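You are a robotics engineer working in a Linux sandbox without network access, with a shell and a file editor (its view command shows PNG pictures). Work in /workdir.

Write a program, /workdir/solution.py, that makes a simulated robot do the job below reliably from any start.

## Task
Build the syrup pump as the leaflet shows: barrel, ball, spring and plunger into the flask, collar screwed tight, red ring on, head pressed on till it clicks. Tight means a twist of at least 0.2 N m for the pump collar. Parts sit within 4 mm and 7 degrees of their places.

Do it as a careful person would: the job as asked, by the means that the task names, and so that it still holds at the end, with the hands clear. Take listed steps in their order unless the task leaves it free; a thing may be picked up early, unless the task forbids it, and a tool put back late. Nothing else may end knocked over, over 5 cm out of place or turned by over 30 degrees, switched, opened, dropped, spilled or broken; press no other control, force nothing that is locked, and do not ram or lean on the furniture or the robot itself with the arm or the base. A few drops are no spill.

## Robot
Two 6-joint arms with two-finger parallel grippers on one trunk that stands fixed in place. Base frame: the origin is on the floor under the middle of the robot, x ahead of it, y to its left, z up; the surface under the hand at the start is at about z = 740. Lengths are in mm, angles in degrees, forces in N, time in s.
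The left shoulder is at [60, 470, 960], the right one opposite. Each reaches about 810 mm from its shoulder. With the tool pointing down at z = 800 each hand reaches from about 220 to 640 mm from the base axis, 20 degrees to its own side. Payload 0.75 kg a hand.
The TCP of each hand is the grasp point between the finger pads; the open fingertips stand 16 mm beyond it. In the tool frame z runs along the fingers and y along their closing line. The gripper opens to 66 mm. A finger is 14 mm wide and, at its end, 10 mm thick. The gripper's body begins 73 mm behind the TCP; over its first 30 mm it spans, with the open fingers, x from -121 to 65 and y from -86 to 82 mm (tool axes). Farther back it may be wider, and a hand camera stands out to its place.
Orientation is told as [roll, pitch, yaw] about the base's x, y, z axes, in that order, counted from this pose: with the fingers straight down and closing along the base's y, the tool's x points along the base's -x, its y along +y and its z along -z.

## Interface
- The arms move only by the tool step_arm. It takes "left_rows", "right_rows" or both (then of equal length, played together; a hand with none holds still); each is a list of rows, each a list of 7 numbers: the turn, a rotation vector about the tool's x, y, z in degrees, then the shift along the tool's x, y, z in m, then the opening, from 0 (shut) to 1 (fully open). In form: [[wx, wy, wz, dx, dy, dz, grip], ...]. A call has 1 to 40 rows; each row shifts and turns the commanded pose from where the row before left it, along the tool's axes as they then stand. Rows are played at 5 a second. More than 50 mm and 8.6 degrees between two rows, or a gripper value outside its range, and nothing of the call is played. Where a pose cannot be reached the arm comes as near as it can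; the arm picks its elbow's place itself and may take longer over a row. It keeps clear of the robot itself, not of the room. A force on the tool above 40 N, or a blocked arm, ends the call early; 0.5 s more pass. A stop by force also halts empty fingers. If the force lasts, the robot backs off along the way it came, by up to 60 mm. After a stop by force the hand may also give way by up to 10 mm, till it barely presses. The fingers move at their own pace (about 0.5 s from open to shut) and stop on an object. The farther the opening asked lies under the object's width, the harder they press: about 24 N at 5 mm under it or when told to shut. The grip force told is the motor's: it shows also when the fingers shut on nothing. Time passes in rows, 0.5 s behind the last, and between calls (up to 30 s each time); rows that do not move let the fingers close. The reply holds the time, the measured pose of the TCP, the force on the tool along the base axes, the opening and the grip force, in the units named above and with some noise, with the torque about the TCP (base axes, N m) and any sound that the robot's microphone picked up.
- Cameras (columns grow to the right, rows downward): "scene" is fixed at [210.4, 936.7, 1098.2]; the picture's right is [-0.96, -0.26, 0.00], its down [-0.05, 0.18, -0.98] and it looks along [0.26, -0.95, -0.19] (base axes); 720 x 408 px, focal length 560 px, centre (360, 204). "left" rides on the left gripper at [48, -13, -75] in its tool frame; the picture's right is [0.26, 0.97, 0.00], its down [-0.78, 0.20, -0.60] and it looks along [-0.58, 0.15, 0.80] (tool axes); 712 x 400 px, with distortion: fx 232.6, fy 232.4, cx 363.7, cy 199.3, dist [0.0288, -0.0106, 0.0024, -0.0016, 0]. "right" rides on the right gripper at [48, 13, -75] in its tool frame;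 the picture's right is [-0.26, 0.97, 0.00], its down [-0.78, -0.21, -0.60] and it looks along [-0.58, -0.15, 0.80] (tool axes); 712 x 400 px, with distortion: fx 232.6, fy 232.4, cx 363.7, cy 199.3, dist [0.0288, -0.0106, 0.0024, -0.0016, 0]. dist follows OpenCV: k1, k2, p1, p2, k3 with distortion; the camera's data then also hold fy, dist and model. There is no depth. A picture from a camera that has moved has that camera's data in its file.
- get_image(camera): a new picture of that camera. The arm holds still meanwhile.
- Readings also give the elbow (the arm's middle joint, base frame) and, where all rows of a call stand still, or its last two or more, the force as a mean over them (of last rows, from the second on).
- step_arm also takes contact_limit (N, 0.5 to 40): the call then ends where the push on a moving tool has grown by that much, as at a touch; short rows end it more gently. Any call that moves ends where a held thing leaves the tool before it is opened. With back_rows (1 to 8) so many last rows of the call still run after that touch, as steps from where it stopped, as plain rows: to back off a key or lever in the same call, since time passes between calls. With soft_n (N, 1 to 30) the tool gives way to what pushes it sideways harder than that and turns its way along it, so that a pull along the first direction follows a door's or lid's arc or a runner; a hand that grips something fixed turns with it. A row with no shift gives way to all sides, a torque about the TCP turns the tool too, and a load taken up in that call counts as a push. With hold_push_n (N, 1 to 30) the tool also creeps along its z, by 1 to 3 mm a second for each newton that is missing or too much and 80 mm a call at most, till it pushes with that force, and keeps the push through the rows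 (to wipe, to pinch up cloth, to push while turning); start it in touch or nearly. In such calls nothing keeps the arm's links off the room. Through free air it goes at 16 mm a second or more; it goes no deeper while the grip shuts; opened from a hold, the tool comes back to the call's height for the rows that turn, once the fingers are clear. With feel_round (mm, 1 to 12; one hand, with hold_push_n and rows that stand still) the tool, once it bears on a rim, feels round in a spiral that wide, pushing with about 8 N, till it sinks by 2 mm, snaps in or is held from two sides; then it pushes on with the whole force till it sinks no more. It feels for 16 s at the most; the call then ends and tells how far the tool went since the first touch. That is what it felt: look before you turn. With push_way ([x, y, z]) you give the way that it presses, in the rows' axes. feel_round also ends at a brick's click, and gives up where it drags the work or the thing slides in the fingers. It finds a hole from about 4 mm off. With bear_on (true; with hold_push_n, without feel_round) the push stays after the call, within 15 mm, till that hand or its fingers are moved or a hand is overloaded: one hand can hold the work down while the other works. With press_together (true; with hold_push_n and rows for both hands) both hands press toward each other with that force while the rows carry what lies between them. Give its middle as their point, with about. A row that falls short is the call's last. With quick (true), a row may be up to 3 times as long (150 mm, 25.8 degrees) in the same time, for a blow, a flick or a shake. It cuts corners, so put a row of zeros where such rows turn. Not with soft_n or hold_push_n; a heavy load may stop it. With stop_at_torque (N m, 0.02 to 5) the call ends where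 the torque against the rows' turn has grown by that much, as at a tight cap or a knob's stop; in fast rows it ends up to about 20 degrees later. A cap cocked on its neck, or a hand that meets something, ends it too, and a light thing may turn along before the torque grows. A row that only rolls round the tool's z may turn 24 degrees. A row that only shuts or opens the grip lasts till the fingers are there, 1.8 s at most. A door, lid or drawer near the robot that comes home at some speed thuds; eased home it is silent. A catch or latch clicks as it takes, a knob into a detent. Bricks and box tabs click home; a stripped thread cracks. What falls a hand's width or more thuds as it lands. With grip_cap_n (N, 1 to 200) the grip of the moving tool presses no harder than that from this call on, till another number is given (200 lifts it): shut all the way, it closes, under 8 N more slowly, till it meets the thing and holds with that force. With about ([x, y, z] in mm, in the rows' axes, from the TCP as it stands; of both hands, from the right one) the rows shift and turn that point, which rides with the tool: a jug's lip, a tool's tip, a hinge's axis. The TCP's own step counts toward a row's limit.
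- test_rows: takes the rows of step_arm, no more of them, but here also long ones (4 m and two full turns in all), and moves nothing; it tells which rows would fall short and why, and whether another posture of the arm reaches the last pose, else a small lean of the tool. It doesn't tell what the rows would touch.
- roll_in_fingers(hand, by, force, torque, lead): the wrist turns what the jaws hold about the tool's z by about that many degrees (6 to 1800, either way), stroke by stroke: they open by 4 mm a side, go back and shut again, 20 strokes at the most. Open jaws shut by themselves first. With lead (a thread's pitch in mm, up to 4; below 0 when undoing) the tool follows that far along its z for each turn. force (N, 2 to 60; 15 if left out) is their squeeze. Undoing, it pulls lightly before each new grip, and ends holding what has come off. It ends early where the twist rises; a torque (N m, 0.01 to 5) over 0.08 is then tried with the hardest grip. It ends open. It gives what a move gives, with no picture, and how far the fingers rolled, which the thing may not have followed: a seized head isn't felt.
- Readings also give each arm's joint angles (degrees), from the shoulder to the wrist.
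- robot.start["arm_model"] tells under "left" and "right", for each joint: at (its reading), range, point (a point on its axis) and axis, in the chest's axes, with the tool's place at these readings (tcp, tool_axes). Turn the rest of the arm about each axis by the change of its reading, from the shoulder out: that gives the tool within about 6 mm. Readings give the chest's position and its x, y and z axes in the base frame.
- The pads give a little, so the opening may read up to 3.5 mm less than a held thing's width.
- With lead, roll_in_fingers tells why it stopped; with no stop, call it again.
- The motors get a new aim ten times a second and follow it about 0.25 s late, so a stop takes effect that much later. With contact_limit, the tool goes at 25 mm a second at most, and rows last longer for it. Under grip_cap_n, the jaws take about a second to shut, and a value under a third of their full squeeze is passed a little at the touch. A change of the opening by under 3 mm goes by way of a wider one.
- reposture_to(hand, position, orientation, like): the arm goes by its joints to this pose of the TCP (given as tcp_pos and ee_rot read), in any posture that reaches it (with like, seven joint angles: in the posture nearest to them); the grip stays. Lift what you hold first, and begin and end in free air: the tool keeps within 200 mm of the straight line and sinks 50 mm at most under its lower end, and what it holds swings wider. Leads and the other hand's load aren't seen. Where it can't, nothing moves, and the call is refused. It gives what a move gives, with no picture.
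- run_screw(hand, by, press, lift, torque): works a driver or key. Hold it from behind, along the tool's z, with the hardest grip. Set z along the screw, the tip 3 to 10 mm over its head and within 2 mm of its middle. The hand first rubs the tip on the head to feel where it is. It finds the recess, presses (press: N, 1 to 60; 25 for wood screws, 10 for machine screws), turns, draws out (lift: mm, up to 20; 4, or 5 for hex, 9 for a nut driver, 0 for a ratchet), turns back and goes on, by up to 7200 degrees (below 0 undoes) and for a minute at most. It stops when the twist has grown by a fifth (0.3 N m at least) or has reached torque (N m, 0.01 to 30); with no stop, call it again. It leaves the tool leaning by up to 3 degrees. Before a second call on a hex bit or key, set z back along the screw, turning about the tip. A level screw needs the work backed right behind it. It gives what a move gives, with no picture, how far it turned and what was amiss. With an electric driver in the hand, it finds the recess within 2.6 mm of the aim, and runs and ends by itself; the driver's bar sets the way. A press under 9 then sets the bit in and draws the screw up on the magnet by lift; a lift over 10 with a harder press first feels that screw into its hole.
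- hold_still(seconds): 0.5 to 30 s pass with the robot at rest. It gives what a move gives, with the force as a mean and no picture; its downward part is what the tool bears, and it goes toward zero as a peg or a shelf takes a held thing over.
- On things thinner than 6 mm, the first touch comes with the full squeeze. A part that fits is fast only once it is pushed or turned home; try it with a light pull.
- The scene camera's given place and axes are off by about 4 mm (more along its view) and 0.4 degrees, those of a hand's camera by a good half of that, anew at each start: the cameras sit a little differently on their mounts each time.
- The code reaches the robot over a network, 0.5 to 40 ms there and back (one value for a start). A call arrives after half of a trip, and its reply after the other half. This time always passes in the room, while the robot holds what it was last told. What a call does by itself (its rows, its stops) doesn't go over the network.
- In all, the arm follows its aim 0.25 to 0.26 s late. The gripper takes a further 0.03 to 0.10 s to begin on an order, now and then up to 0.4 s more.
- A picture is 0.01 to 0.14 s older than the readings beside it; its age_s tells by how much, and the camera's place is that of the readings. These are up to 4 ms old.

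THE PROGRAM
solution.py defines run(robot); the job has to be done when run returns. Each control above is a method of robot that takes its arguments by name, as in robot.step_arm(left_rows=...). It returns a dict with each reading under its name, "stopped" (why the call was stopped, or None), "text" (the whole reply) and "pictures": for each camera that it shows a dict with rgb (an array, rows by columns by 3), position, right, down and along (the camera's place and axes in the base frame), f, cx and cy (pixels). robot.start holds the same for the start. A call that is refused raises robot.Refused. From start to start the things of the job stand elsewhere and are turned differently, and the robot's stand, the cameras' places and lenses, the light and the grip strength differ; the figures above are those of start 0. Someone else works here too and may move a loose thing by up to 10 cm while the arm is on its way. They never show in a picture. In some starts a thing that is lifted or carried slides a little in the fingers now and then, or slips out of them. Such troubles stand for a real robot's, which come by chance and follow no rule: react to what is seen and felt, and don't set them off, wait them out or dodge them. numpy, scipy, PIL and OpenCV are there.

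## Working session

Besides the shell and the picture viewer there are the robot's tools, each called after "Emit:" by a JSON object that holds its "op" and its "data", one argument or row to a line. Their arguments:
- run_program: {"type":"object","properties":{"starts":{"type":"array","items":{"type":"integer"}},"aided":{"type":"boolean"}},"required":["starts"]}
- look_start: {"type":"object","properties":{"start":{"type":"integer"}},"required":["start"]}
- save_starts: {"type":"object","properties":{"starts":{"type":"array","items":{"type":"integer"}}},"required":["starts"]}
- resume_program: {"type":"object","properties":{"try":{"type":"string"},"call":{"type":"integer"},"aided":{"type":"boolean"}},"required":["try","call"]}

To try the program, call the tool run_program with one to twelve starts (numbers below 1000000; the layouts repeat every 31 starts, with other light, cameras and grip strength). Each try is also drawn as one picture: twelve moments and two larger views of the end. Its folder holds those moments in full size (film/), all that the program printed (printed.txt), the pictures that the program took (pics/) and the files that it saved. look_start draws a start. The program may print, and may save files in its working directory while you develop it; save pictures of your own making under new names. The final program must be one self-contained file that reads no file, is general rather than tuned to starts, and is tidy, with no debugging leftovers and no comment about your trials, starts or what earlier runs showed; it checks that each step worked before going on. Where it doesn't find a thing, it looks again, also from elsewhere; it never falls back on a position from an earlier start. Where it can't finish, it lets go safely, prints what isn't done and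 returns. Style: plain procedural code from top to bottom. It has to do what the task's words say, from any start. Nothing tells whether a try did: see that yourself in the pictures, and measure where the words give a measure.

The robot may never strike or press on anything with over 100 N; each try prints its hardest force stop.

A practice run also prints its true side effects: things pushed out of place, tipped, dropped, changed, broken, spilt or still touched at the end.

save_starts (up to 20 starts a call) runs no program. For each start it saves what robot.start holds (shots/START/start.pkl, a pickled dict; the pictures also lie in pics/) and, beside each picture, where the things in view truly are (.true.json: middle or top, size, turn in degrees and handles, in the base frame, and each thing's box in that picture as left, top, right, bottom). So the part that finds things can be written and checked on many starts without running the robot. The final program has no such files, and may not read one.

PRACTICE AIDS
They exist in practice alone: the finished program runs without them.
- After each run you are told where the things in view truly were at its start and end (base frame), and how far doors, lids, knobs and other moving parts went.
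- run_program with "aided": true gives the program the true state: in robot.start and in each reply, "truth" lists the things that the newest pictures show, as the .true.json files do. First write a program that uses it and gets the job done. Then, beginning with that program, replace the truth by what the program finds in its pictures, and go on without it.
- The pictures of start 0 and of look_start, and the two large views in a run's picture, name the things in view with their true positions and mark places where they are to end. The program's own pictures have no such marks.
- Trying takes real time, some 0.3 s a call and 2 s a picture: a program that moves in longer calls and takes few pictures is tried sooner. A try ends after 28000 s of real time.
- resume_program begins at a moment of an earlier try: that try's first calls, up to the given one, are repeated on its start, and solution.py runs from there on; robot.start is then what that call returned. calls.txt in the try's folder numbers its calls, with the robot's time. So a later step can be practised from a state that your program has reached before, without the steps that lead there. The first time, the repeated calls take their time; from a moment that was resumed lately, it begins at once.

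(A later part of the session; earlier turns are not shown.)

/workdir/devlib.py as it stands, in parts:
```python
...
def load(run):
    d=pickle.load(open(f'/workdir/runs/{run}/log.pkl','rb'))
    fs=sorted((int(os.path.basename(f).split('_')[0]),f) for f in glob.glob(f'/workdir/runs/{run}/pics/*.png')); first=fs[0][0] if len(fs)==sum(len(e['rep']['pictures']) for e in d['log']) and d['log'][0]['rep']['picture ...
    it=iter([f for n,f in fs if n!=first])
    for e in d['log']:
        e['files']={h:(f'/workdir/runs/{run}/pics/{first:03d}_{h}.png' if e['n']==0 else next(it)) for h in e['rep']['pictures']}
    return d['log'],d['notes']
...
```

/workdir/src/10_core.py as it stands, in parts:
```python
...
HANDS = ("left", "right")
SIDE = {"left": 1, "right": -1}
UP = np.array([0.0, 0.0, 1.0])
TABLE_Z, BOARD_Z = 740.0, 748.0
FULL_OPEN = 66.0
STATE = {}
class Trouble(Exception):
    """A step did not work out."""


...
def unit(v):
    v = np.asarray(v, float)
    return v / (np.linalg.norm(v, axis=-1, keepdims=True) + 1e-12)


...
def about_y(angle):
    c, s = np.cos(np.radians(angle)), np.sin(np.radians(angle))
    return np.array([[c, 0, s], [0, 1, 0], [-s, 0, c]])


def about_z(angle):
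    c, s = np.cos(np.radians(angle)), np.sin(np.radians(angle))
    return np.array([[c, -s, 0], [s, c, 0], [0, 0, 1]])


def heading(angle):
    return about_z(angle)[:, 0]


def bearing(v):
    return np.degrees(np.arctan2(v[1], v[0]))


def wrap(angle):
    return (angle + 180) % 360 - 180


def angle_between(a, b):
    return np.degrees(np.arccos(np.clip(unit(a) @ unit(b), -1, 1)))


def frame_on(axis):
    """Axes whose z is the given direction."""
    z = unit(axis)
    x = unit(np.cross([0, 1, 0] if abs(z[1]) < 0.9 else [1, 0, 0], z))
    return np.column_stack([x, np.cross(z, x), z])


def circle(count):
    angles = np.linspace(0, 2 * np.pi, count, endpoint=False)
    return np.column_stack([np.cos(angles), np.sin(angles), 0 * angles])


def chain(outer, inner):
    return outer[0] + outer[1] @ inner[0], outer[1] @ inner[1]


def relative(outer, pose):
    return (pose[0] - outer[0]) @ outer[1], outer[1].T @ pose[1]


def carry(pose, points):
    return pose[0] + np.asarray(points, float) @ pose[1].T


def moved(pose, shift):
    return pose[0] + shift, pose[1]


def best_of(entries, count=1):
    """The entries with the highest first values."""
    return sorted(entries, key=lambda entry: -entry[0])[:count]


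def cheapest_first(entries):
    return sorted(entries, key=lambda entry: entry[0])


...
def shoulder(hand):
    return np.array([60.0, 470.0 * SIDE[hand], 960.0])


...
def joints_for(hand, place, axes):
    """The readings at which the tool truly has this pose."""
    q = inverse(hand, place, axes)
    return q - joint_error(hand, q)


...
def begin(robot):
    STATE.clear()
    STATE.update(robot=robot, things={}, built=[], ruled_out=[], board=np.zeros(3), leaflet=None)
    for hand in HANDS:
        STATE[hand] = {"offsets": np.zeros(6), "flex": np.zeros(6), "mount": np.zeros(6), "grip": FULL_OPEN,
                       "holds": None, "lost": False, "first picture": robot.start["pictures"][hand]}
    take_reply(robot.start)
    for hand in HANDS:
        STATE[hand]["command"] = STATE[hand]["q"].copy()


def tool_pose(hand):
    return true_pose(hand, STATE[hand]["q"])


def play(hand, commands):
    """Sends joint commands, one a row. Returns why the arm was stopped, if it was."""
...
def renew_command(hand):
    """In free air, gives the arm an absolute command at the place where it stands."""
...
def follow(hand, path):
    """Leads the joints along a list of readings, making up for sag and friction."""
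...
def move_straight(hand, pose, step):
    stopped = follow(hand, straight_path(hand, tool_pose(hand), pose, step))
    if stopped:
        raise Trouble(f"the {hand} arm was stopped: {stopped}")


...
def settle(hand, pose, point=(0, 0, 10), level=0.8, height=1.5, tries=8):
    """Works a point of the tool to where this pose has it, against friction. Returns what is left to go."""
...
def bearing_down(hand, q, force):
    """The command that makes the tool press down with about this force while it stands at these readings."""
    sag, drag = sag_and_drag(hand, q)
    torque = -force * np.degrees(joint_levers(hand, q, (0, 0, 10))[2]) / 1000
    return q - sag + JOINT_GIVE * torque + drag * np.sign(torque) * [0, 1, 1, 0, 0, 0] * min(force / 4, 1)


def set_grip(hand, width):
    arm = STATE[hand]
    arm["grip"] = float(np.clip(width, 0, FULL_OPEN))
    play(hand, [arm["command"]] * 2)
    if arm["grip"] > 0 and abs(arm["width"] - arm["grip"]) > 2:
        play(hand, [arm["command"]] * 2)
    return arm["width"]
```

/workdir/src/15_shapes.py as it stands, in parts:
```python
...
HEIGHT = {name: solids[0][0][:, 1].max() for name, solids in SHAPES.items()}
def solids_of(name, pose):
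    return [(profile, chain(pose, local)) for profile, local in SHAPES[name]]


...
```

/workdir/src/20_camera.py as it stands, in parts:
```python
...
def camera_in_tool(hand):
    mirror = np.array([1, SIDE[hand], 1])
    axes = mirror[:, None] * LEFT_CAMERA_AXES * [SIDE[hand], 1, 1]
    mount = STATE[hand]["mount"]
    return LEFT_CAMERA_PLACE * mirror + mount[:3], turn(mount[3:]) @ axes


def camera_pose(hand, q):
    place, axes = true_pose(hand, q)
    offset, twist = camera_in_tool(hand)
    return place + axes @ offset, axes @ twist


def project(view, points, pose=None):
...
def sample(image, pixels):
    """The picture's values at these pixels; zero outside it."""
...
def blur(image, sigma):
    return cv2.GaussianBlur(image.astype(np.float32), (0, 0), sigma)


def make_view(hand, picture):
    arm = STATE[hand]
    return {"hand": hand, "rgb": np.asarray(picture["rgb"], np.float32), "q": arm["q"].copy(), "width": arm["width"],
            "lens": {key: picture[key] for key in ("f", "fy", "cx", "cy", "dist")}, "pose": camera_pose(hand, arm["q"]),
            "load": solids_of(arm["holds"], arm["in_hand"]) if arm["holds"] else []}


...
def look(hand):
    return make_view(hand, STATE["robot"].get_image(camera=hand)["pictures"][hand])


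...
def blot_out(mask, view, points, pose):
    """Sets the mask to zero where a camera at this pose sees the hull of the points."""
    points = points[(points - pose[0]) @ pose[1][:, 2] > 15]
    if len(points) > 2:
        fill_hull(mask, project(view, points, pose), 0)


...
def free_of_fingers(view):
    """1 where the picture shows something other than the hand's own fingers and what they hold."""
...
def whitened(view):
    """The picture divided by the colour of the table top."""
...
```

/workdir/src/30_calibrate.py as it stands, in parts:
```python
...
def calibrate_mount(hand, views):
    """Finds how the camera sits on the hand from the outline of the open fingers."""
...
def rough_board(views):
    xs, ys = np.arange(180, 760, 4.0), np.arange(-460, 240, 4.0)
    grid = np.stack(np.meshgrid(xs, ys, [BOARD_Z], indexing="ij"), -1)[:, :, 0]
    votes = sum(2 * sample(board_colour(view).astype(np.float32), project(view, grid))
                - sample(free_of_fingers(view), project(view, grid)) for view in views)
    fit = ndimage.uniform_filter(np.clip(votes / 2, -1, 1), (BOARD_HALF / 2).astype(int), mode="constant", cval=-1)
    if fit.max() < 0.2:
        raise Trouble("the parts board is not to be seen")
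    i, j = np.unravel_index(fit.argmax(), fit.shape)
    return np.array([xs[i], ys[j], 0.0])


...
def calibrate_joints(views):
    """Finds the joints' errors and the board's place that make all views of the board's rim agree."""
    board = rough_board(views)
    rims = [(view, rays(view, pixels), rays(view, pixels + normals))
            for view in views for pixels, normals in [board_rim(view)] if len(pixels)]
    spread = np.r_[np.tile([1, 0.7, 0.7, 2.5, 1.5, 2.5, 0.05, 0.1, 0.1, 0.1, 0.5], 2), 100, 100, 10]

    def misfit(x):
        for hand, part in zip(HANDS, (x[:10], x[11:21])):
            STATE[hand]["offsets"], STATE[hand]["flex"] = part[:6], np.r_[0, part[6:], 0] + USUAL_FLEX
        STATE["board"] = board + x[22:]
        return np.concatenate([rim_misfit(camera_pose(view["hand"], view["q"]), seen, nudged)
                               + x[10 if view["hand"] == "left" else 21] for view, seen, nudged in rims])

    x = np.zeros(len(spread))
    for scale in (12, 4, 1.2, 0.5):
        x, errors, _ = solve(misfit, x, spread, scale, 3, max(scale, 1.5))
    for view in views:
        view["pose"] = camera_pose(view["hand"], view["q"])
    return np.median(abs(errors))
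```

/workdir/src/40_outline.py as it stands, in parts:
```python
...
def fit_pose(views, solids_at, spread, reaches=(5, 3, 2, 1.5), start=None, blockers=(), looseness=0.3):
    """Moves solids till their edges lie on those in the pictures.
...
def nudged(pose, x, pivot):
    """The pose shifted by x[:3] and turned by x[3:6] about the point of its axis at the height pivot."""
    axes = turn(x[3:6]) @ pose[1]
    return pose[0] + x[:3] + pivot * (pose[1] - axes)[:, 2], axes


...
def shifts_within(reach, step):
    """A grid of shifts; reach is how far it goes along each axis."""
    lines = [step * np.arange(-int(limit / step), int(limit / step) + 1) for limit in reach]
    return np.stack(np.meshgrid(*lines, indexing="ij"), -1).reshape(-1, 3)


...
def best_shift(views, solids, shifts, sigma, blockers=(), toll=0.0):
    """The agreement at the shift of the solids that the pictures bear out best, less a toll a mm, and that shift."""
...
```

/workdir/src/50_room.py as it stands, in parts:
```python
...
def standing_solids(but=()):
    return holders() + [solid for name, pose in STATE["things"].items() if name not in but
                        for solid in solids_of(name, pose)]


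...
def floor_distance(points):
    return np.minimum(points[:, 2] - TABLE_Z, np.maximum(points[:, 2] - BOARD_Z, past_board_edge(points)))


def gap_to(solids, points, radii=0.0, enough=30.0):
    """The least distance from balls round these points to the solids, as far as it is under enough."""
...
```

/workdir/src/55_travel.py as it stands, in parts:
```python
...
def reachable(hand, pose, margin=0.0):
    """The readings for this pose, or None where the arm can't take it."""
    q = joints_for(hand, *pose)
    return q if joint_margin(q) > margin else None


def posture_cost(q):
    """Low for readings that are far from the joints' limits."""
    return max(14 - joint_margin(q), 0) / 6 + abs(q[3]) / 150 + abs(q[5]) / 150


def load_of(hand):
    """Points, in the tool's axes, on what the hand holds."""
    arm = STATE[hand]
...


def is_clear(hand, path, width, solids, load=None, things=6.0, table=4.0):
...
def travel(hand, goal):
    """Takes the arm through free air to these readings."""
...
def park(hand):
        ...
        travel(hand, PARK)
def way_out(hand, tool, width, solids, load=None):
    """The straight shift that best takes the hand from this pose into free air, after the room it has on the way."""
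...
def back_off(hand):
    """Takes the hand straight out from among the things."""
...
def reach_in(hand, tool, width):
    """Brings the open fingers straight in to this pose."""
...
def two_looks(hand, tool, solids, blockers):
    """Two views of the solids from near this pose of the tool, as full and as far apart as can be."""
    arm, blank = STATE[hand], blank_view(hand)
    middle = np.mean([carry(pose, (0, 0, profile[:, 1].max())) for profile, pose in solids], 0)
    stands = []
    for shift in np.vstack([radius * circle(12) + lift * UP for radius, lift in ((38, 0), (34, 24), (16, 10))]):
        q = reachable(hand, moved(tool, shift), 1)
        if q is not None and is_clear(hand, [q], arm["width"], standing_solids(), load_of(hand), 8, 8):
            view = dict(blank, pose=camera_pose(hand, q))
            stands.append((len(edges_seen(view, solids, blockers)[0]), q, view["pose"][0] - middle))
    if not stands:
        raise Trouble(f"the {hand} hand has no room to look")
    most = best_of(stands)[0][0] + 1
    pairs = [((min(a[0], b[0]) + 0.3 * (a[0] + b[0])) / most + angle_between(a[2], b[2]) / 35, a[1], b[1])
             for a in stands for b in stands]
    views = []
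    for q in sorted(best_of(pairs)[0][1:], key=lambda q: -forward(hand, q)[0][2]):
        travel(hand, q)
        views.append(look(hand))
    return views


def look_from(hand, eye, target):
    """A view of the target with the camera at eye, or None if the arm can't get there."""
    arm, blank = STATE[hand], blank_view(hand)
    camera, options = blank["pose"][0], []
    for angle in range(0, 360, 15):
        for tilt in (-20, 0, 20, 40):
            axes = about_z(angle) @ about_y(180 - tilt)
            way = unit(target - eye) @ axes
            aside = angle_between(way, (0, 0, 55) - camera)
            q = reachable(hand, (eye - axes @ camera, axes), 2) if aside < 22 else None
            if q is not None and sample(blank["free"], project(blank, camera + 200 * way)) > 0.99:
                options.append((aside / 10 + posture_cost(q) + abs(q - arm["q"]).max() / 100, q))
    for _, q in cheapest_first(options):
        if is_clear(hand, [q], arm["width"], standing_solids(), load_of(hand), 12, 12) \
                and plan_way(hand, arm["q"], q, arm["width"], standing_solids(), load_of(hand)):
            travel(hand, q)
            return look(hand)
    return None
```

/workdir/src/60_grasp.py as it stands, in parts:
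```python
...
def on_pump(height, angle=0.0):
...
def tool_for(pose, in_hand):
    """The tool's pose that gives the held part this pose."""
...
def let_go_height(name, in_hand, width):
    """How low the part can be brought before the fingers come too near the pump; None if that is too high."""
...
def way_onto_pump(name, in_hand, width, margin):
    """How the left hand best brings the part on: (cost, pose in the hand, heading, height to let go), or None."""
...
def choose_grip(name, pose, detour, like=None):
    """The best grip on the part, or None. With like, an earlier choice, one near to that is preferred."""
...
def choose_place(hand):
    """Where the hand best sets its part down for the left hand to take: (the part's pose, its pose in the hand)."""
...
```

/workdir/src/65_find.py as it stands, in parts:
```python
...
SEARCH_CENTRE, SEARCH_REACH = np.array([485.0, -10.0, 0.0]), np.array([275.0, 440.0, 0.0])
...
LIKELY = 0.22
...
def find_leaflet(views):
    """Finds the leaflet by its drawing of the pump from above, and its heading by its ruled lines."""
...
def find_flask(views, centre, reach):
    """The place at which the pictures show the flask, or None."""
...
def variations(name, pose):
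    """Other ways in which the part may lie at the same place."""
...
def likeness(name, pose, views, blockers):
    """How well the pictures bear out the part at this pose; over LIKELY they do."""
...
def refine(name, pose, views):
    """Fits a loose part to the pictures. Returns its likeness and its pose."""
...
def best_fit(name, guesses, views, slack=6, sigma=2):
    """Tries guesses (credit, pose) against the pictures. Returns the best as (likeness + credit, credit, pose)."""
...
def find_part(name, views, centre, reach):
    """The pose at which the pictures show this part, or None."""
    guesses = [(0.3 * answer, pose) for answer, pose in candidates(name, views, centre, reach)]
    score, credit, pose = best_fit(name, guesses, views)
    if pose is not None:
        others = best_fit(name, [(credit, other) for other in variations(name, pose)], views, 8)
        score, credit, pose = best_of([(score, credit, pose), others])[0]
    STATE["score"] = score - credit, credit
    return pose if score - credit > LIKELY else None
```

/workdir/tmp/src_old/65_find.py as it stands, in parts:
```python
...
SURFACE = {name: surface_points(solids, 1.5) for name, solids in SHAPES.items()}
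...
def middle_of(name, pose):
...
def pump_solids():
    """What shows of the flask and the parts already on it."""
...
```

```bash
cd /workdir && python3 - <<'E'
f='src/65_find.py'; s=open(f).read()
s=s.replace('''    STATE["score"] = score - credit, credit
    return pose if score - credit > LIKELY else None
''','''    return pose if score > (0.26 if name == "spring" else 0.38) else None
''')
open(f,'w').write(s)
E
cat > src/66_search.py <<'E'


# ---------------------------------------------------------------- looking round

LOOKOUTS = {"left": [[70, -3, 121, -42, 52, 99], [55, 32, 59, 8, 95, 40], [63, 36, 50, 0, 80, 60],
                     [54, 45, 39, -15, 71, 28], [42, 3, 110, 43, 49, -58], [2, 6, 107, 46, 63, -73],
                     [22, -2, 105, 8, 71, -84], [40, 5, 106, -27, 45, -24]],
            "right": [[60, -25, 134, -40, 62, 18], [36, 16, 91, 17, 52, 76], [57, 33, 63, -24, 82, 91],
                      [57, 51, 31, -25, 78, 61], [46, 41, 37, 3, 98, 7], [42, 29, 67, -16, 106, -69],
                      [25, 6, 109, 52, 41, -45], [22, 4, 107, 31, 39, -20]]}
OTHER_LOOKOUTS = ([7, -9, 0, 0, 0, 0], [-7, -9, 0, 0, 0, 0])


def tour(hand, offset):
    """Views of the table from the hand's lookouts, with this offset to the joints."""
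    arm, views = STATE[hand], []
    if not arm["holds"]:
        set_grip(hand, 0)
    for q in np.add(LOOKOUTS[hand], offset, dtype=float):
        if is_clear(hand, [q], arm["width"], standing_solids(), load_of(hand), 15, 15):
            travel(hand, q)
            views.append(look(hand))
    return views


def survey(offset):
    views = []
    for hand in HANDS:
        park(OTHER[hand])
        views += tour(hand, offset)
    park("right")
    return views


def views_round(place, radius, height):
    """Views of a place from those sides that the nearer arm can reach."""
    hand = min(HANDS, key=lambda hand: np.linalg.norm(place - shoulder(hand)))
    park(OTHER[hand])
    set_grip(hand, FULL_OPEN)
    inward = bearing(shoulder(hand) - place)
    views = [look_from(hand, place + radius * heading(inward + angle) + height * UP, place)
             for angle in (-150, -95, -35, 35, 95, 150)]
    return [view for view in views if view]


def on_floor(name, pose):
    """The pose made upright if it nearly is, and set on the floor if it is near to it."""
    axis = pose[1][:, 2]
    upright = UP if axis[2] > 0 else -UP
    if angle_between(axis, upright) < 7:
        pose = nudged(pose, np.r_[0, 0, 0, np.degrees(np.cross(axis, upright))], HEIGHT[name] / 2)
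    gap = floor_distance(carry(pose, SURFACE[name])).min()
    return moved(pose, -gap * UP) if gap < 20 else pose


def first_look():
    """Calibrates arms and cameras, and finds the board, the leaflet, the flask and the parts."""
    views, open_fingers = [], {hand: [make_view(hand, STATE[hand]["first picture"])] for hand in HANDS}
    for hand in HANDS:
        park(hand)
        renew_command(hand)
    for hand in HANDS:
        views += tour(hand, 0)
        for width in (30, FULL_OPEN):
            set_grip(hand, width)
            open_fingers[hand].append(look(hand))
        calibrate_mount(hand, open_fingers[hand])
        park(hand)
    for offset in (None,) + OTHER_LOOKOUTS:
        views += survey(offset) if offset else []
        if calibrate_joints(views):
            STATE["leaflet"], flask = find_leaflet(views), find_flask(views, SEARCH_CENTRE, SEARCH_REACH)
            if STATE["leaflet"] is not None and flask is not None:
                break
    else:
        raise Hopeless("the board, the leaflet or the flask is not to be seen")
    STATE["things"]["flask"] = flask, np.eye(3)
    for name in ("ring", "ball", "collar", "head", "barrel", "plunger", "spring"):
        pose = find_part(name, views, SEARCH_CENTRE, SEARCH_REACH)
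        if pose is not None:
            STATE["things"][name] = on_floor(name, pose)


def search(name):
    """Looks for a part round the place where it was last, then all over the table, then behind the flask."""
    near = np.array([135.0, 135.0, 0.0])
    for where in ("last place", 0, "flask", *OTHER_LOOKOUTS):
        if where == "last place" and name not in STATE["last place"]:
            continue
        if where in ("last place", "flask"):
            centre = STATE["last place"][name] if where == "last place" else STATE["things"]["flask"][0]
            centre = np.r_[centre[:2], TABLE_Z]
            views, reach = views_round(centre, 120, 250), near
        else:
            views, centre, reach = survey(where), SEARCH_CENTRE, SEARCH_REACH + [30, 60, 0]
        pose = find_part(name, views, centre, reach) if views else None
        if pose is not None:
            STATE["things"][name] = on_floor(name, pose)
            return
    raise Hopeless(f"the {name} is not to be found")


def lose_sight_of(name, place):
    STATE["things"].pop(name, None)
    STATE["last place"][name] = place


def shift_pump(shift):
    for name in ["flask"] + STATE["built"] + STATE["unchecked"]:
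        if name in STATE["things"]:
            STATE["things"][name] = moved(STATE["things"][name], shift)


def sight_part(name, views):
    """Fits a loose part and its neighbours to close views. Returns the part's pose as these views have it."""
    things = STATE["things"]
    guesses = [(0.03, things[name])] + [(0, pose) for pose in variations(name, things[name])]
    score, credit, pose = best_fit(name, guesses, views, 14, 3.5)
    if score - credit < LIKELY:
        STATE["ruled_out"].append((name, middle_of(name, things[name])))
        lose_sight_of(name, middle_of(name, things[name]))
        raise Trouble(f"the {name} is not where it was")
    things[name] = on_floor(name, pose)
    for other in set(things) - {name, "flask", *STATE["built"]}:
        if gap_to(solids_of(other, things[other]), carry(pose, SURFACE[name][::20]), 0, 50) < 50:
            score, _, fitted = best_fit(other, [(0, things[other])], views, 6, 3.5)
            if score > 1.5 * LIKELY:
                things[other] = on_floor(other, fitted)
    if gap_to(pump_solids(), carry(pose, SURFACE[name][::20]), 0, 50) < 50:
        score, shift = best_shift(views, pump_solids(), shifts_within((6, 6, 0), 1), 2, toll=0.005)
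        if score > LIKELY:
            shift_pump(shift)
    return moved(things[name], middle_of(name, pose) - middle_of(name, things[name]))


def sight_load(hand, views):
    """Fits the held part's pose in the hand to these views."""
    arm = STATE[hand]
    name, height = arm["holds"], arm["pinch"][0]
    own = [{**{key: view[key] for key in ("hand", "rgb", "width", "lens")}, "pose": camera_in_tool(hand), "load": [],
            "white": whitened(view)} for view in views]
    tries = []
    for lean in range(-24, 25, 3) if name != "ball" else (0,):
        pose = nudged(arm["in_hand"], [0, 0, 0, 0, lean, 0], height)
        score, shift = best_shift(own, solids_of(name, pose), shifts_within((10, 0, 10), 1), 2.5, toll=0.006)
        tries.append((score - 0.002 * abs(lean), moved(pose, shift)))
    pose = best_of(tries)[0][1]
    spread = {"ball": [1.5, 0.7, 1.5, 0.01, 0.01, 0.01], "spring": [0.5, 0.3, 0.5, 0.5, 1, 0.5]}.get(name, [1.5, 0.7, 1.5, 1, 3, 1])
    x = fit_pose(own, lambda x: solids_of(name, nudged(pose, x, height)), spread, (4, 3, 2, 1.5), looseness=0.1)[0]
    arm["in_hand"] = nudged(pose, x, height)
    for view in views:
        view["load"] = solids_of(name, arm["in_hand"])
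        del view["free"]
    return likeness(name, arm["in_hand"], own, ())


def sight_pump(views):
    """Moves the pump to where these views show its top, and finds how its stem leans. Returns whether they show it."""
    things = STATE["things"]
    loose = [solid for name in STATE["unchecked"] for solid in solids_of(name, things[name])]
    shift = best_shift(views, pump_solids(), shifts_within((14, 14, 4), 2), 3.5, loose, 0.002)[1]
    top = [(profile, moved(pose, shift)) for profile, pose in pump_solids(but=("flask",)) or pump_solids()]
    hiding = [(profile, moved(pose, shift)) for profile, pose in loose + pump_solids()[:bool(STATE["built"])]]
    x = fit_pose(views, lambda x: [(profile, moved(pose, x)) for profile, pose in top], [2, 2, 2], (5, 3, 2, 1.5, 1.5),
                 None, hiding, 0.1)[0]
    if best_shift(views, [(profile, moved(pose, x)) for profile, pose in top], np.zeros((1, 3)), 1.2, hiding)[0] < 0.16:
        return False
    shift_pump(shift + x)
    if "plunger" in STATE["built"] and "head" not in things.keys() & {*STATE["built"], *STATE["unchecked"]}:
        stem = things["plunger"]
        x = fit_pose(views, lambda x: solids_of("plunger", nudged(stem, np.r_[x, 0], 0)), [0.5, 0.5, 1, 2, 2],
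                     (4, 3, 2, 1.5), None, standing_solids(but=("plunger",)), 0.1)[0]
        things["plunger"] = nudged(stem, np.r_[x, 0], 0)
    return True


def look_at_pump(tool):
    """Has two looks at the pump from near this pose of the left hand; seeks the pump anew if it isn't there."""
    things = STATE["things"]
    wanted = [name for name in STATE["built"] + STATE["unchecked"] if name in things] or ["flask"]
    views = two_looks("left", tool, [solid for name in wanted for solid in solids_of(name, things[name])],
                      standing_solids(but=wanted))
    if STATE["left"]["holds"]:
        sight_load("left", views)
    if sight_pump(views):
        return views
    STATE["label"] = None
    for offset in OTHER_LOOKOUTS:
        place = find_flask(survey(offset), SEARCH_CENTRE, SEARCH_REACH)
        if place is not None:
            shift_pump(place - things["flask"][0])
            raise Trouble("the flask was not where it had been")
    raise Hopeless("the flask is not to be found")


def sight_on_pump(name, views):
    """Fits a part that should be on the pump. Returns whether the views show it, and its pose."""
    pose, blockers, tries = STATE["things"][name], standing_solids(but=(name,)), []
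    for angle in range(0, 360, 10 if name == "head" else 360):
        guess = pose[0], about_z(angle) @ frame_on(UP) if name != "head" else about_z(angle) @ pose[1]
        score, shift = best_shift(views, solids_of(name, guess), shifts_within((3, 3, 15), 1.5), 3, blockers, 0.004)
        tries.append((score, moved(guess, shift)))
    score, pose = refine(name, best_of(tries)[0][1], views)
    return score > 0.18, pose


def ball_is_in():
    """Looks straight down the barrel for the blue of the ball."""
    mouth = on_pump(ENTRY["ball"])
    set_grip("left", FULL_OPEN)
    for height in (110, 135, 160):
        view = look_from("left", mouth[0] + height * UP, mouth[0])
        if view:
            outside = np.ones(view["rgb"].shape[:2], np.float32)
            blot_out(outside, view, carry(mouth, 12 * circle(16)), view["pose"])
            red, _, blue = np.moveaxis(blur(whitened(view), 1), -1, 0)
            if ((blue > 1.6 * red + 0.02) & (outside == 0)).sum() > 30:
                return True
    return False


def label_votes(view):
    """For each heading round the flask, how much this view speaks for (above 0) or against the label's brown band."""
    flask = STATE["things"]["flask"]
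    flask = moved(flask, best_shift([view], solids_of("flask", flask), shifts_within((6, 6, 0), 0.5), 1.5, toll=0.004)[1])
    points = carry(flask, 47.5 * circle(360) + np.arange(68, 90, 3)[:, None, None] * UP)
    pixels = project(view, points)
    red, _, blue = np.moveaxis(sample(blur(whitened(view), 0.7), pixels), -1, 0)
    brown = np.clip((((red - blue) / (red + blue + 0.05)).max(0) - 0.17) / 0.08, -1, 1)
    facing = (unit(view["pose"][0] - points[3]) * circle(360)).sum(1)
    return brown * np.maximum(facing - 0.15, 0) * (sample(free_of_fingers(view), pixels) > 0.99).all(0)


def find_label():
    """The heading of the flask's label."""
    middle = on_pump(78)[0]
    set_grip("left", FULL_OPEN)
    votes, side = np.zeros(360), bearing(shoulder("left") - middle)
    for _ in range(7):
        eyes = [middle + radius * heading(side + aside) + height * UP
                for aside in (0, 20, -20, 40, -40, 60, -60, 85, -85) for radius, height in ((170, 150), (130, 170), (100, 190))]
        view = next(filter(None, (look_from("left", eye, middle) for eye in eyes)), None)
        if view:
            votes += label_votes(view)
        within = 89 * ndimage.uniform_filter1d(votes, 89, mode="wrap")
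        label = (within + 0.01 * ndimage.gaussian_filter1d(within, 30, mode="wrap")).argmax()
        if within[label] > 5 and abs(wrap(label - side)) < 15:
            return label
        side = label
    raise Trouble("the label is not to be seen")
E
cat > src/70_handle.py <<'E'


# ---------------------------------------------------------------- taking and setting down

def grips(hand, width):
    """Whether the fingers are shut on something of this width."""
    return width - 4.5 < STATE[hand]["width"] < width + 3


def squared_up(in_hand, height):
    """The part's pose in the hand once the fingers have centred it between them."""
    axis = in_hand[1][:, 2]
    pose = nudged(in_hand, np.r_[0, 0, 0, np.degrees(np.cross(axis, unit(axis * [1, 0, 1])))], height)
    return moved(pose, -carry(pose, (0, 0, height)) * [0, 1, 0])


def take(name, detour):
    """Has a close look at the part and picks it up, with whichever hand does it better."""
    things = STATE["things"]
    grip = choose_grip(name, things[name], detour)
    for _ in range(3):
        if grip is None:
            raise Trouble(f"there is no way to grip the {name}")
        hand, looked_from = grip["hand"], grip["tool"]
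        park(OTHER[hand])
        set_grip(hand, FULL_OPEN)
        views = two_looks(hand, moved(looked_from, 45 * UP), solids_of(name, things[name]), standing_solids(but=(name,)))
        pose = sight_part(name, views)
        grip = choose_grip(name, things[name], detour, grip)
        if grip and grip["hand"] == hand and np.linalg.norm(grip["tool"][0] - looked_from[0]) < 30 \
                and np.trace(grip["tool"][1].T @ looked_from[1]) > 2.6:
            break
    else:
        raise Trouble(f"the {name} won't hold still for a grip")
    if grip["gap"] < 1.5:
        raise Trouble(f"there is no room for the fingers at the {name}")
    arm, (height, width) = STATE[hand], grip["pinch"]
    reach_in(hand, moved(grip["tool"], pose[0] - things[name][0]), grip["opening"])
    in_hand = squared_up(relative(tool_pose(hand), pose), height)
    set_grip(hand, 0)
    if not grips(hand, width):
        set_grip(hand, grip["opening"])
        raise Trouble(f"the fingers missed the {name}")
    del things[name]
    STATE["ruled_out"].clear()
    arm.update(holds=name, in_hand=in_hand, pinch=grip["pinch"])
    move_straight(hand, moved(tool_pose(hand), 22 * UP), 4)
    back_off(hand)
    sight_load(hand, [look(hand)])


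def let_go(hand, pose):
    """Opens the fingers on a part that is to stay at this pose, and backs off."""
    arm = STATE[hand]
    STATE["things"][arm["holds"]], arm["holds"] = pose, None
    set_grip(hand, arm["pinch"][1] + 12)
    back_off(hand)


def put_down(hand):
    """Sets the held part down where the left hand can take it well."""
    arm = STATE[hand]
    park(OTHER[hand])
    name, (pose, in_hand) = arm["holds"], choose_place(hand)
    hold_as(hand, in_hand)
    travel(hand, joints_for(hand, *tool_for(moved(pose, 25 * UP), in_hand)))
    sight_load(hand, [look(hand)])
    if np.trace(arm["in_hand"][1].T @ in_hand[1]) < 2.95:
        raise Trouble(f"the {name} has turned in the fingers")
    tool = tool_for(pose, arm["in_hand"])
    move_straight(hand, moved(tool, 7 * UP), 4)
    settle(hand, moved(tool, 7 * UP), level=1.5, height=2, tries=3)
    for depth in (2, 5, 8, 11):
        move_straight(hand, moved(tool, -depth * UP), 1.2)
        if tool_pose(hand)[0][2] > tool[0][2] - depth + 2.5:
            break
    play(hand, [bearing_down(hand, arm["q"], 0)])
    if not grips(hand, arm["pinch"][1]) or tool_pose(hand)[0][2] > tool[0][2] + 7:
        raise Trouble(f"the {name} did not come down on the table")
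    let_go(hand, pose)


def hold_as(hand, in_hand):
    """Takes another of the poses that come to the same for the held part."""
    arm = STATE[hand]
    pinched = carry(arm["in_hand"], (0, 0, arm["pinch"][0]))
    arm["in_hand"], arm["pinch"] = in_hand, ((pinched - in_hand[0]) @ in_hand[1][:, 2], arm["pinch"][1])


def regain():
    """After a mishap: notes what has left the fingers, and takes both hands into free air."""
    for hand in HANDS:
        arm = STATE[hand]
        name = arm["holds"]
        if name and not grips(hand, arm["pinch"][1]):
            print(f"the {name} has slipped out of the fingers")
            place, arm["holds"] = middle_of(name, chain(tool_pose(hand), arm["in_hand"])), None
            lose_sight_of(name, place)
            if np.linalg.norm((place - on_pump(0)[0])[:2]) < 12:
                STATE["things"][name], STATE["unchecked"] = on_pump(SEAT[name]), [name]
        if not arm["holds"] and arm["grip"] == 0:
            set_grip(hand, arm["width"] + 14)
        try:
            back_off(hand)
        except Trouble as trouble:
            print(trouble)
E
cat > src/80_build.py <<'E'


# ---------------------------------------------------------------- building the pump

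ORDER = ("barrel", "ball", "spring", "plunger", "collar", "ring", "head")
PITCH = 4.0

# The narrow passes on a part's way down: the height on the part that leads, and the height on the pump that it meets.
PASSES = {"barrel": ((0, 150), (64, 150)), "ball": (), "spring": ((0, 153),), "plunger": ((0, 153),),
          "collar": ((17, None), (0, 153)), "ring": ((0, None),), "head": ((0, None),)}
PROBES = np.vstack([np.zeros((2, 3)), 2.0 * circle(6)[[0, 3, 1, 4, 2, 5]]])


def centre_line(height):
    """The point at this height on the line that the next part has to follow."""
    point = on_pump(height)[0]
    if "plunger" not in STATE["built"]:
        return point
    foot, axes = STATE["things"]["plunger"]
    return foot + axes[:, 2] * (point[2] - foot[2]) / axes[2, 2]


def put_on(name, plan):
    """Lowers the part in the left hand into or onto the pump, and lets go of it there."""
    arm = STATE["left"]
    _, in_hand, angle, _ = plan
    hold_as("left", in_hand)
    park("right")
    look_at_pump(tool_for(on_pump(ENTRY[name] + 18, angle), in_hand))
    end = let_go_height(name, arm["in_hand"], arm["pinch"][1])
    if end is None or reachable("left", tool_for(on_pump(ENTRY[name] + 12, angle), arm["in_hand"])) is None:
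        raise Trouble(f"the {name} has shifted in the fingers")
    aside = PROBES[STATE["probes"] % len(PROBES)]

    def lower(height, lead, step, offset=0.0):
        """Brings the part's lower end to this height, with the point lead above it on the centre line."""
        tool = tool_for((centre_line(height + lead) + offset - lead * UP, about_z(angle)), arm["in_hand"])
        move_straight("left", tool, step)
        return tool

    def is_blocked(height):
        return chain(tool_pose("left"), arm["in_hand"])[0][2] > on_pump(height)[0][2] + 3.6

    travel("left", joints_for("left", *tool_for((centre_line(ENTRY[name] + 14), about_z(angle)), arm["in_hand"])))
    blocked = False
    for lead, height in PASSES[name]:
        height = (height or STATE["things"]["plunger"][0][2] + HEIGHT["plunger"] - on_pump(0)[0][2]) - lead
        settle("left", lower(height + 3.5, lead, 3, aside), carry(arm["in_hand"], (0, 0, lead)), 0.6)
        lower(max(height - 8, end), lead, 1.5, aside)
        blocked = is_blocked(max(height - 8, end))
        if blocked:
            break
    if not blocked:
        if name == "ball":
            settle("left", lower(end + 2, 6, 3), middle_of(name, arm["in_hand"]), 0.8)
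        lower(end, 0, 2.5)
        blocked = is_blocked(end)
    if not blocked:
        sight_load("left", [look("left")])
    if blocked or is_blocked(end + 1.5) or not grips("left", arm["pinch"][1]):
        STATE["probes"] += 1
        raise Trouble(f"the {name} did not go on")
    STATE["unchecked"] = [name]
    held = chain(tool_pose("left"), arm["in_hand"])
    let_go("left", on_pump(end, bearing(held[1][:, 0])) if name in ("collar", "head") else on_pump(SEAT[name]))


def is_on(name):
    """Looks whether the part that was let go over the pump has got where it should. If not, notes where it is."""
    things, seat = STATE["things"], on_pump(SEAT[name])
    set_grip("left", FULL_OPEN)
    if name == "ball":
        seen, pose = ball_is_in(), seat
    else:
        views = look_at_pump(moved(tool_pose("left"), 5 * UP))
        seat = on_pump(SEAT[name])
        seen, pose = sight_on_pump(name, views) if name != "spring" else (True, seat)
    STATE["unchecked"] = []
    if not seen:
        lose_sight_of(name, seat[0])
        return False
    high = pose[0][2] - seat[0][2]
    if -4 < high < {"collar": 12, "head": 8}.get(name, 3.5) and np.linalg.norm((pose[0] - seat[0])[:2]) < 4 \
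            and angle_between(pose[1][:, 2], UP) < 7:
        things[name] = on_pump(SEAT[name] + high * (name in ("collar", "head")), bearing(pose[1][:, 0]))
        return True
    things[name] = pose
    return False


def add_part(name):
    """Gets the part onto the pump, starting over from wherever a mishap leaves it."""
    STATE["probes"], detour = 0, 6.0
    for _ in range(24):
        try:
            hand = next((hand for hand in HANDS if STATE[hand]["holds"]), None)
            plan = hand == "left" and way_onto_pump(name, STATE[hand]["in_hand"], STATE[hand]["pinch"][1], 2)
            if plan:
                put_on(name, plan)
            elif hand:
                put_down(hand)
                detour += 6
            elif STATE["unchecked"]:
                if is_on(name):
                    STATE["built"].append(name)
                    if name in ("ball", "spring"):
                        del STATE["things"][name]
                    return
                print(f"the {name} is not in its place")
            elif name in STATE["things"]:
                take(name, detour)
            else:
                search(name)
        except Trouble as trouble:
            print(trouble)
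            regain()
    raise Hopeless(f"the {name} could not be put on")


def plan_stroke(name, wanted):
    """The tool's poses, 10 degrees apart, along the best stroke that turns a part on the pump toward the angle wanted."""
    pose, way = STATE["things"][name], 1 if wanted > 0 else -1
    pinched, steps = pose[0] + {"collar": 14, "head": 22}[name] * UP, int(np.ceil(abs(wanted) / 10))
    strokes = []
    for lean in (0, 7, -7, 14, -14, 24, -24):
        frames = [about_z(way * angle) @ about_y(180 - lean) for angle in range(0, 360, 10)]
        tools = [(pinched - 9 * axes[:, 2], axes) for axes in frames]
        postures = [reachable("left", tool, 3) for tool in tools]
        for first in range(36):
            if postures[first] is None or name == "head" and abs(frames[first][:, 1] @ pose[1][:, 0]) > 0.6:
                continue
            last = first
            while last - first < steps and postures[(last + 1) % 36] is not None \
                    and abs(postures[(last + 1) % 36] - postures[last % 36]).max() < 30:
                last += 1
            cost = 10 * (1 - (last - first) / max(steps, 1)) + abs(lean) / 5 + posture_cost(postures[first]) / 3
            strokes.append((cost, [tools[k % 36] for k in range(first, last + 1)]))
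    for _, stroke in cheapest_first(strokes)[:30]:
        if is_clear("left", [joints_for("left", *tool) for tool in stroke[::3]], FULL_OPEN, standing_solids(), None, 2, 2) \
                and way_out("left", stroke[0], FULL_OPEN, standing_solids())[0] > 2:
            return stroke
    raise Trouble(f"the {name} is out of reach for turning")


def sight_for_turning(name, wanted):
    """Looks at the part on the pump from where the hand will grip it. Returns how high it is above its seat."""
    tool = plan_stroke(name, wanted)[0]
    park("right")
    set_grip("left", FULL_OPEN)
    STATE["built"].remove(name)
    STATE["unchecked"] = [name]
    try:
        seen, pose = sight_on_pump(name, look_at_pump(moved(tool, way_out("left", tool, FULL_OPEN, standing_solids())[1])))
    finally:
        STATE["built"].append(name)
        STATE["unchecked"] = []
    if not seen:
        raise Trouble(f"the {name} is not to be seen on the pump")
    STATE["things"][name] = middle_of(name, pose) - HEIGHT[name] / 2 * UP, about_z(bearing(pose[1][:, 0]))
    return STATE["things"][name][0][2] - on_pump(SEAT[name])[0][2]


def grip_for_turning(name, tool):
    reach_in("left", tool, FULL_OPEN)
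    set_grip("left", 0)
    if not grips("left", PINCHES[name][0][1]):
        set_grip("left", FULL_OPEN)
        raise Trouble(f"the fingers missed the {name}")


def release():
    play("left", [bearing_down("left", STATE["left"]["q"], 0)])
    set_grip("left", FULL_OPEN)
    back_off("left")


def screw_stroke(press, idle):
    """Turns the collar on by one stroke. Returns the twist that it took beyond the idle torque at the hardest."""
    stroke = plan_stroke("collar", -330)
    grip_for_turning("collar", stroke[0])
    sag, twists = tool_pose("left")[0][2] - stroke[0][0][2], [0.0] * 3
    for step, tool in enumerate(stroke):
        q = joints_for("left", *moved(tool, (sag - PITCH * step / 36) * UP))
        if play("left", [bearing_down("left", q, press)] * (1 if step else 2)):
            raise Trouble("the hand was stopped while it turned the collar")
        torque = STATE["reply"]["left_torque"][2]
        if 0 < step and len(idle) < 25:
            idle.append(torque)
        twists.append(torque - np.median(idle) if len(idle) > 5 else 0)
        if twists[-1] > 0.34 or min(twists[-2:]) > 0.26 or min(twists[-4:]) > 0.15:
            break
    release()
    return max(twists)


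def tighten():
    """Screws the collar down till it is on its seat and has taken a firm twist."""
    idle, twist, press = [], 0.0, 6.0
    for _ in range(24):
        try:
            high = sight_for_turning("collar", -330)
            if twist > 0.24 and high < 2.5:
                return
            twist = screw_stroke(press, idle)
        except Trouble as trouble:
            print(trouble)
            regain()
    raise Hopeless("the collar could not be screwed tight")


def press_home():
    """Presses the gripped head down, harder and harder, till it clicks."""
    tool = tool_pose("left")
    for force in range(4, 23, 3):
        here = np.r_[tool[0][:2], tool_pose("left")[0][2]], tool[1]
        if play("left", [bearing_down("left", joints_for("left", *here), force)] * 2):
            raise Trouble("the hand was stopped while it pressed the head")
        if STATE["reply"].get("heard"):
            play("left", [bearing_down("left", STATE["left"]["q"], force)] * 2)
            return True
    return False


def finish_head():
    """Turns the spout over the label and presses the head on till it clicks."""
    presses, clicked, STATE["label"] = 0, False, None
    for _ in range(12):
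        try:
            if STATE["label"] is None:
                STATE["label"] = find_label()
            high = sight_for_turning("head", wrap(STATE["label"] - bearing(STATE["things"]["head"][1][:, 0])))
            off = wrap(STATE["label"] - bearing(STATE["things"]["head"][1][:, 0]))
            if abs(off) < 3.5 and high < 2 and (clicked or presses > 1):
                return
            stroke = plan_stroke("head", off)
            grip_for_turning("head", stroke[0])
            angle = np.sign(off) * min(abs(off), 10 * (len(stroke) - 1))
            start, axis = tool_pose("left"), STATE["things"]["head"][0]
            path = [(axis + about_z(a) @ (start[0] - axis), about_z(a) @ start[1])
                    for a in np.linspace(0, angle, int(abs(angle) / 6) + 2)[1:]]
            if follow("left", [joints_for("left", *tool) for tool in path]):
                raise Trouble("the hand was stopped while it turned the head")
            STATE["things"]["head"] = axis, about_z(angle) @ STATE["things"]["head"][1]
            if angle == off and not (clicked and high < 2):
                clicked, presses = press_home() or clicked, presses + 1
            release()
        except Trouble as trouble:
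            print(trouble)
            regain()
    raise Hopeless("the head could not be pressed home with its spout over the label")


def stand_down():
    """Sets down what is still held and takes both hands clear."""
    for hand in HANDS:
        for _ in range(3):
            try:
                if STATE[hand]["holds"]:
                    put_down(hand)
                park(hand)
                break
            except Trouble as trouble:
                print(trouble)
                regain()


def run(robot):
    begin(robot)
    done = []
    try:
        first_look()
        for name in ORDER:
            add_part(name)
            if name == "collar":
                tighten()
            if name == "head":
                finish_head()
            done.append(name)
            print(f"the {name} is in place")
    except (Trouble, Hopeless, robot.Refused) as trouble:
        print(f"Not done: {', '.join(name for name in ORDER if name not in done)}, because {trouble}")
        regain()
    stand_down()
E
python3 - <<'E'
def sub(f,a,b,n=1):
    s=open(f).read(); assert s.count(a)>=1,(f,a); open(f,'w').write(s.replace(a,b) if n==0 else s.replace(a,b,n))
f='/workdir/src/10_core.py'
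sub(f,'''    """A step did not work out."""
''','''    """A step did not work out; it can be tried again."""


class Hopeless(Exception):
    """The job can't be finished."""
''')
sub(f,'''SIDE = {"left": 1, "right": -1}
''','''SIDE = {"left": 1, "right": -1}
OTHER = {"left": "right", "right": "left"}
''')
sub(f,'''    STATE.update(robot=robot, things={}, built=[], ruled_out=[], board=np.zeros(3), leaflet=None)
''','''    STATE.update({"robot": robot, "things": {}, "built": [], "unchecked": [], "ruled_out": [], "last place": {},
                  "board": np.zeros(3), "leaflet": None})
''')
f='/workdir/src/30_calibrate.py'
sub(f,'''    if fit.max() < 0.2:
        raise Trouble("the parts board is not to be seen")
    i, j = np.unravel_index(fit.argmax(), fit.shape)
    return np.array([xs[i], ys[j], 0.0])
''','''    i, j = np.unravel_index(fit.argmax(), fit.shape)
    return np.array([xs[i], ys[j], 0.0]) if fit.max() > 0.2 else None
''')
sub(f,'''    """Finds the joints' errors and the board's place that make all views of the board's rim agree."""
    board = rough_board(views)
''','''    """Finds the joints' errors and the board's place that make all views of its rim agree. Returns whether they do."""
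    for view in views:
        view["pose"] = camera_pose(view["hand"], view["q"])
    board = rough_board(views)
    if board is None:
        return False
''')
sub(f,'''    return np.median(abs(errors))''','''    return np.median(abs(errors)) < 1.5''')
f='/workdir/src/55_travel.py'
sub(f,'for tilt in (-20, 0, 20, 40):','for tilt in (-35, -20, 0, 20, 40):')
sub(f,'''((38, 0), (34, 24), (16, 10))''','''((38, 0), (34, 24), (16, 10), (45, 60))''')
E
sed -n 1,5p runs/022_start13/calls.txt; ./py - <<'E'
from devlib import *
L,_=load('022_start13')
print([ (e['n'],e['rep'].get('heard')) for e in L if e['rep'].get('heard')], L[5]['rep'].keys())
E
grep -h cal runs/02[345]*/printed.txt | cut -c1-30 | tr '\n' ' '
```

```text
1 2.6 s step_arm
2 3.3 s reposture_to
3 5.7 s step_arm
4 6.4 s reposture_to
5 7.8 s step_arm
[(82, 'snap')] dict_keys(['stopped', 'text', 'time', 'left_tcp_pos', 'left_ee_rot', 'left_ft_force', 'left_torque', 'left_grip_width', 'left_gripper_force', 'left_joint angles', 'left_elbow', 'right_tcp_pos', 'right_ee_rot', 'right_ft_force', 'right_torque', 'right_grip_width', 'right_gripper_force', 'right_joint angles', 'right_elbow', 'chest position', 'chest axes', 'truth', 'pictures'])
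cal 0.24181387234727808 [471.9 cal 0.27431225391976705 [ 375. cal 0.2700590356230782 [381.66 cal 0.24897926690497327 [476.5 cal 0.35591901155352135 [ 374. cal 0.3994593692915752 [419.66 cal 0.3289295843213399 [430.33 cal 0.43889491649629253 [425.6 cal 0.33468967465319677 [419.9 cal 0.31184120005892146 [ 474. cal 0.329484926175986 [435.13  cal 0.3331255142016493 [ 433.9 cal 0.3343133420080041 [410.44 cal 0.24482817424770031 [380.1 cal 0.23199020777146007 [427.1 cal 0.3145222602585201 [423.39 cal 0.23582691344922235 [ 374. cal 0.23936220350912235 [428.8 cal 0.33472639178581975 [420.8 cal 0.25262037924750275 [ 374. cal 0.3795011514855189 [ 423.5 cal 0.3667341364068521 [ 405.3 cal 0.36845720170563434 [ 403. cal 0.30780049427595896 [ 419. cal 0.28846552020390026 [382.4 cal 0.3136887209867968 [474.52 cal 0.28597254076337214 [ 371. cal 0.3744200002709692 [ 434.4 cal 0.3234100864447046 [ 371.4 cal 0.49300982800488174 [482.0 cal 0.2309951753125332 [525.77 
```

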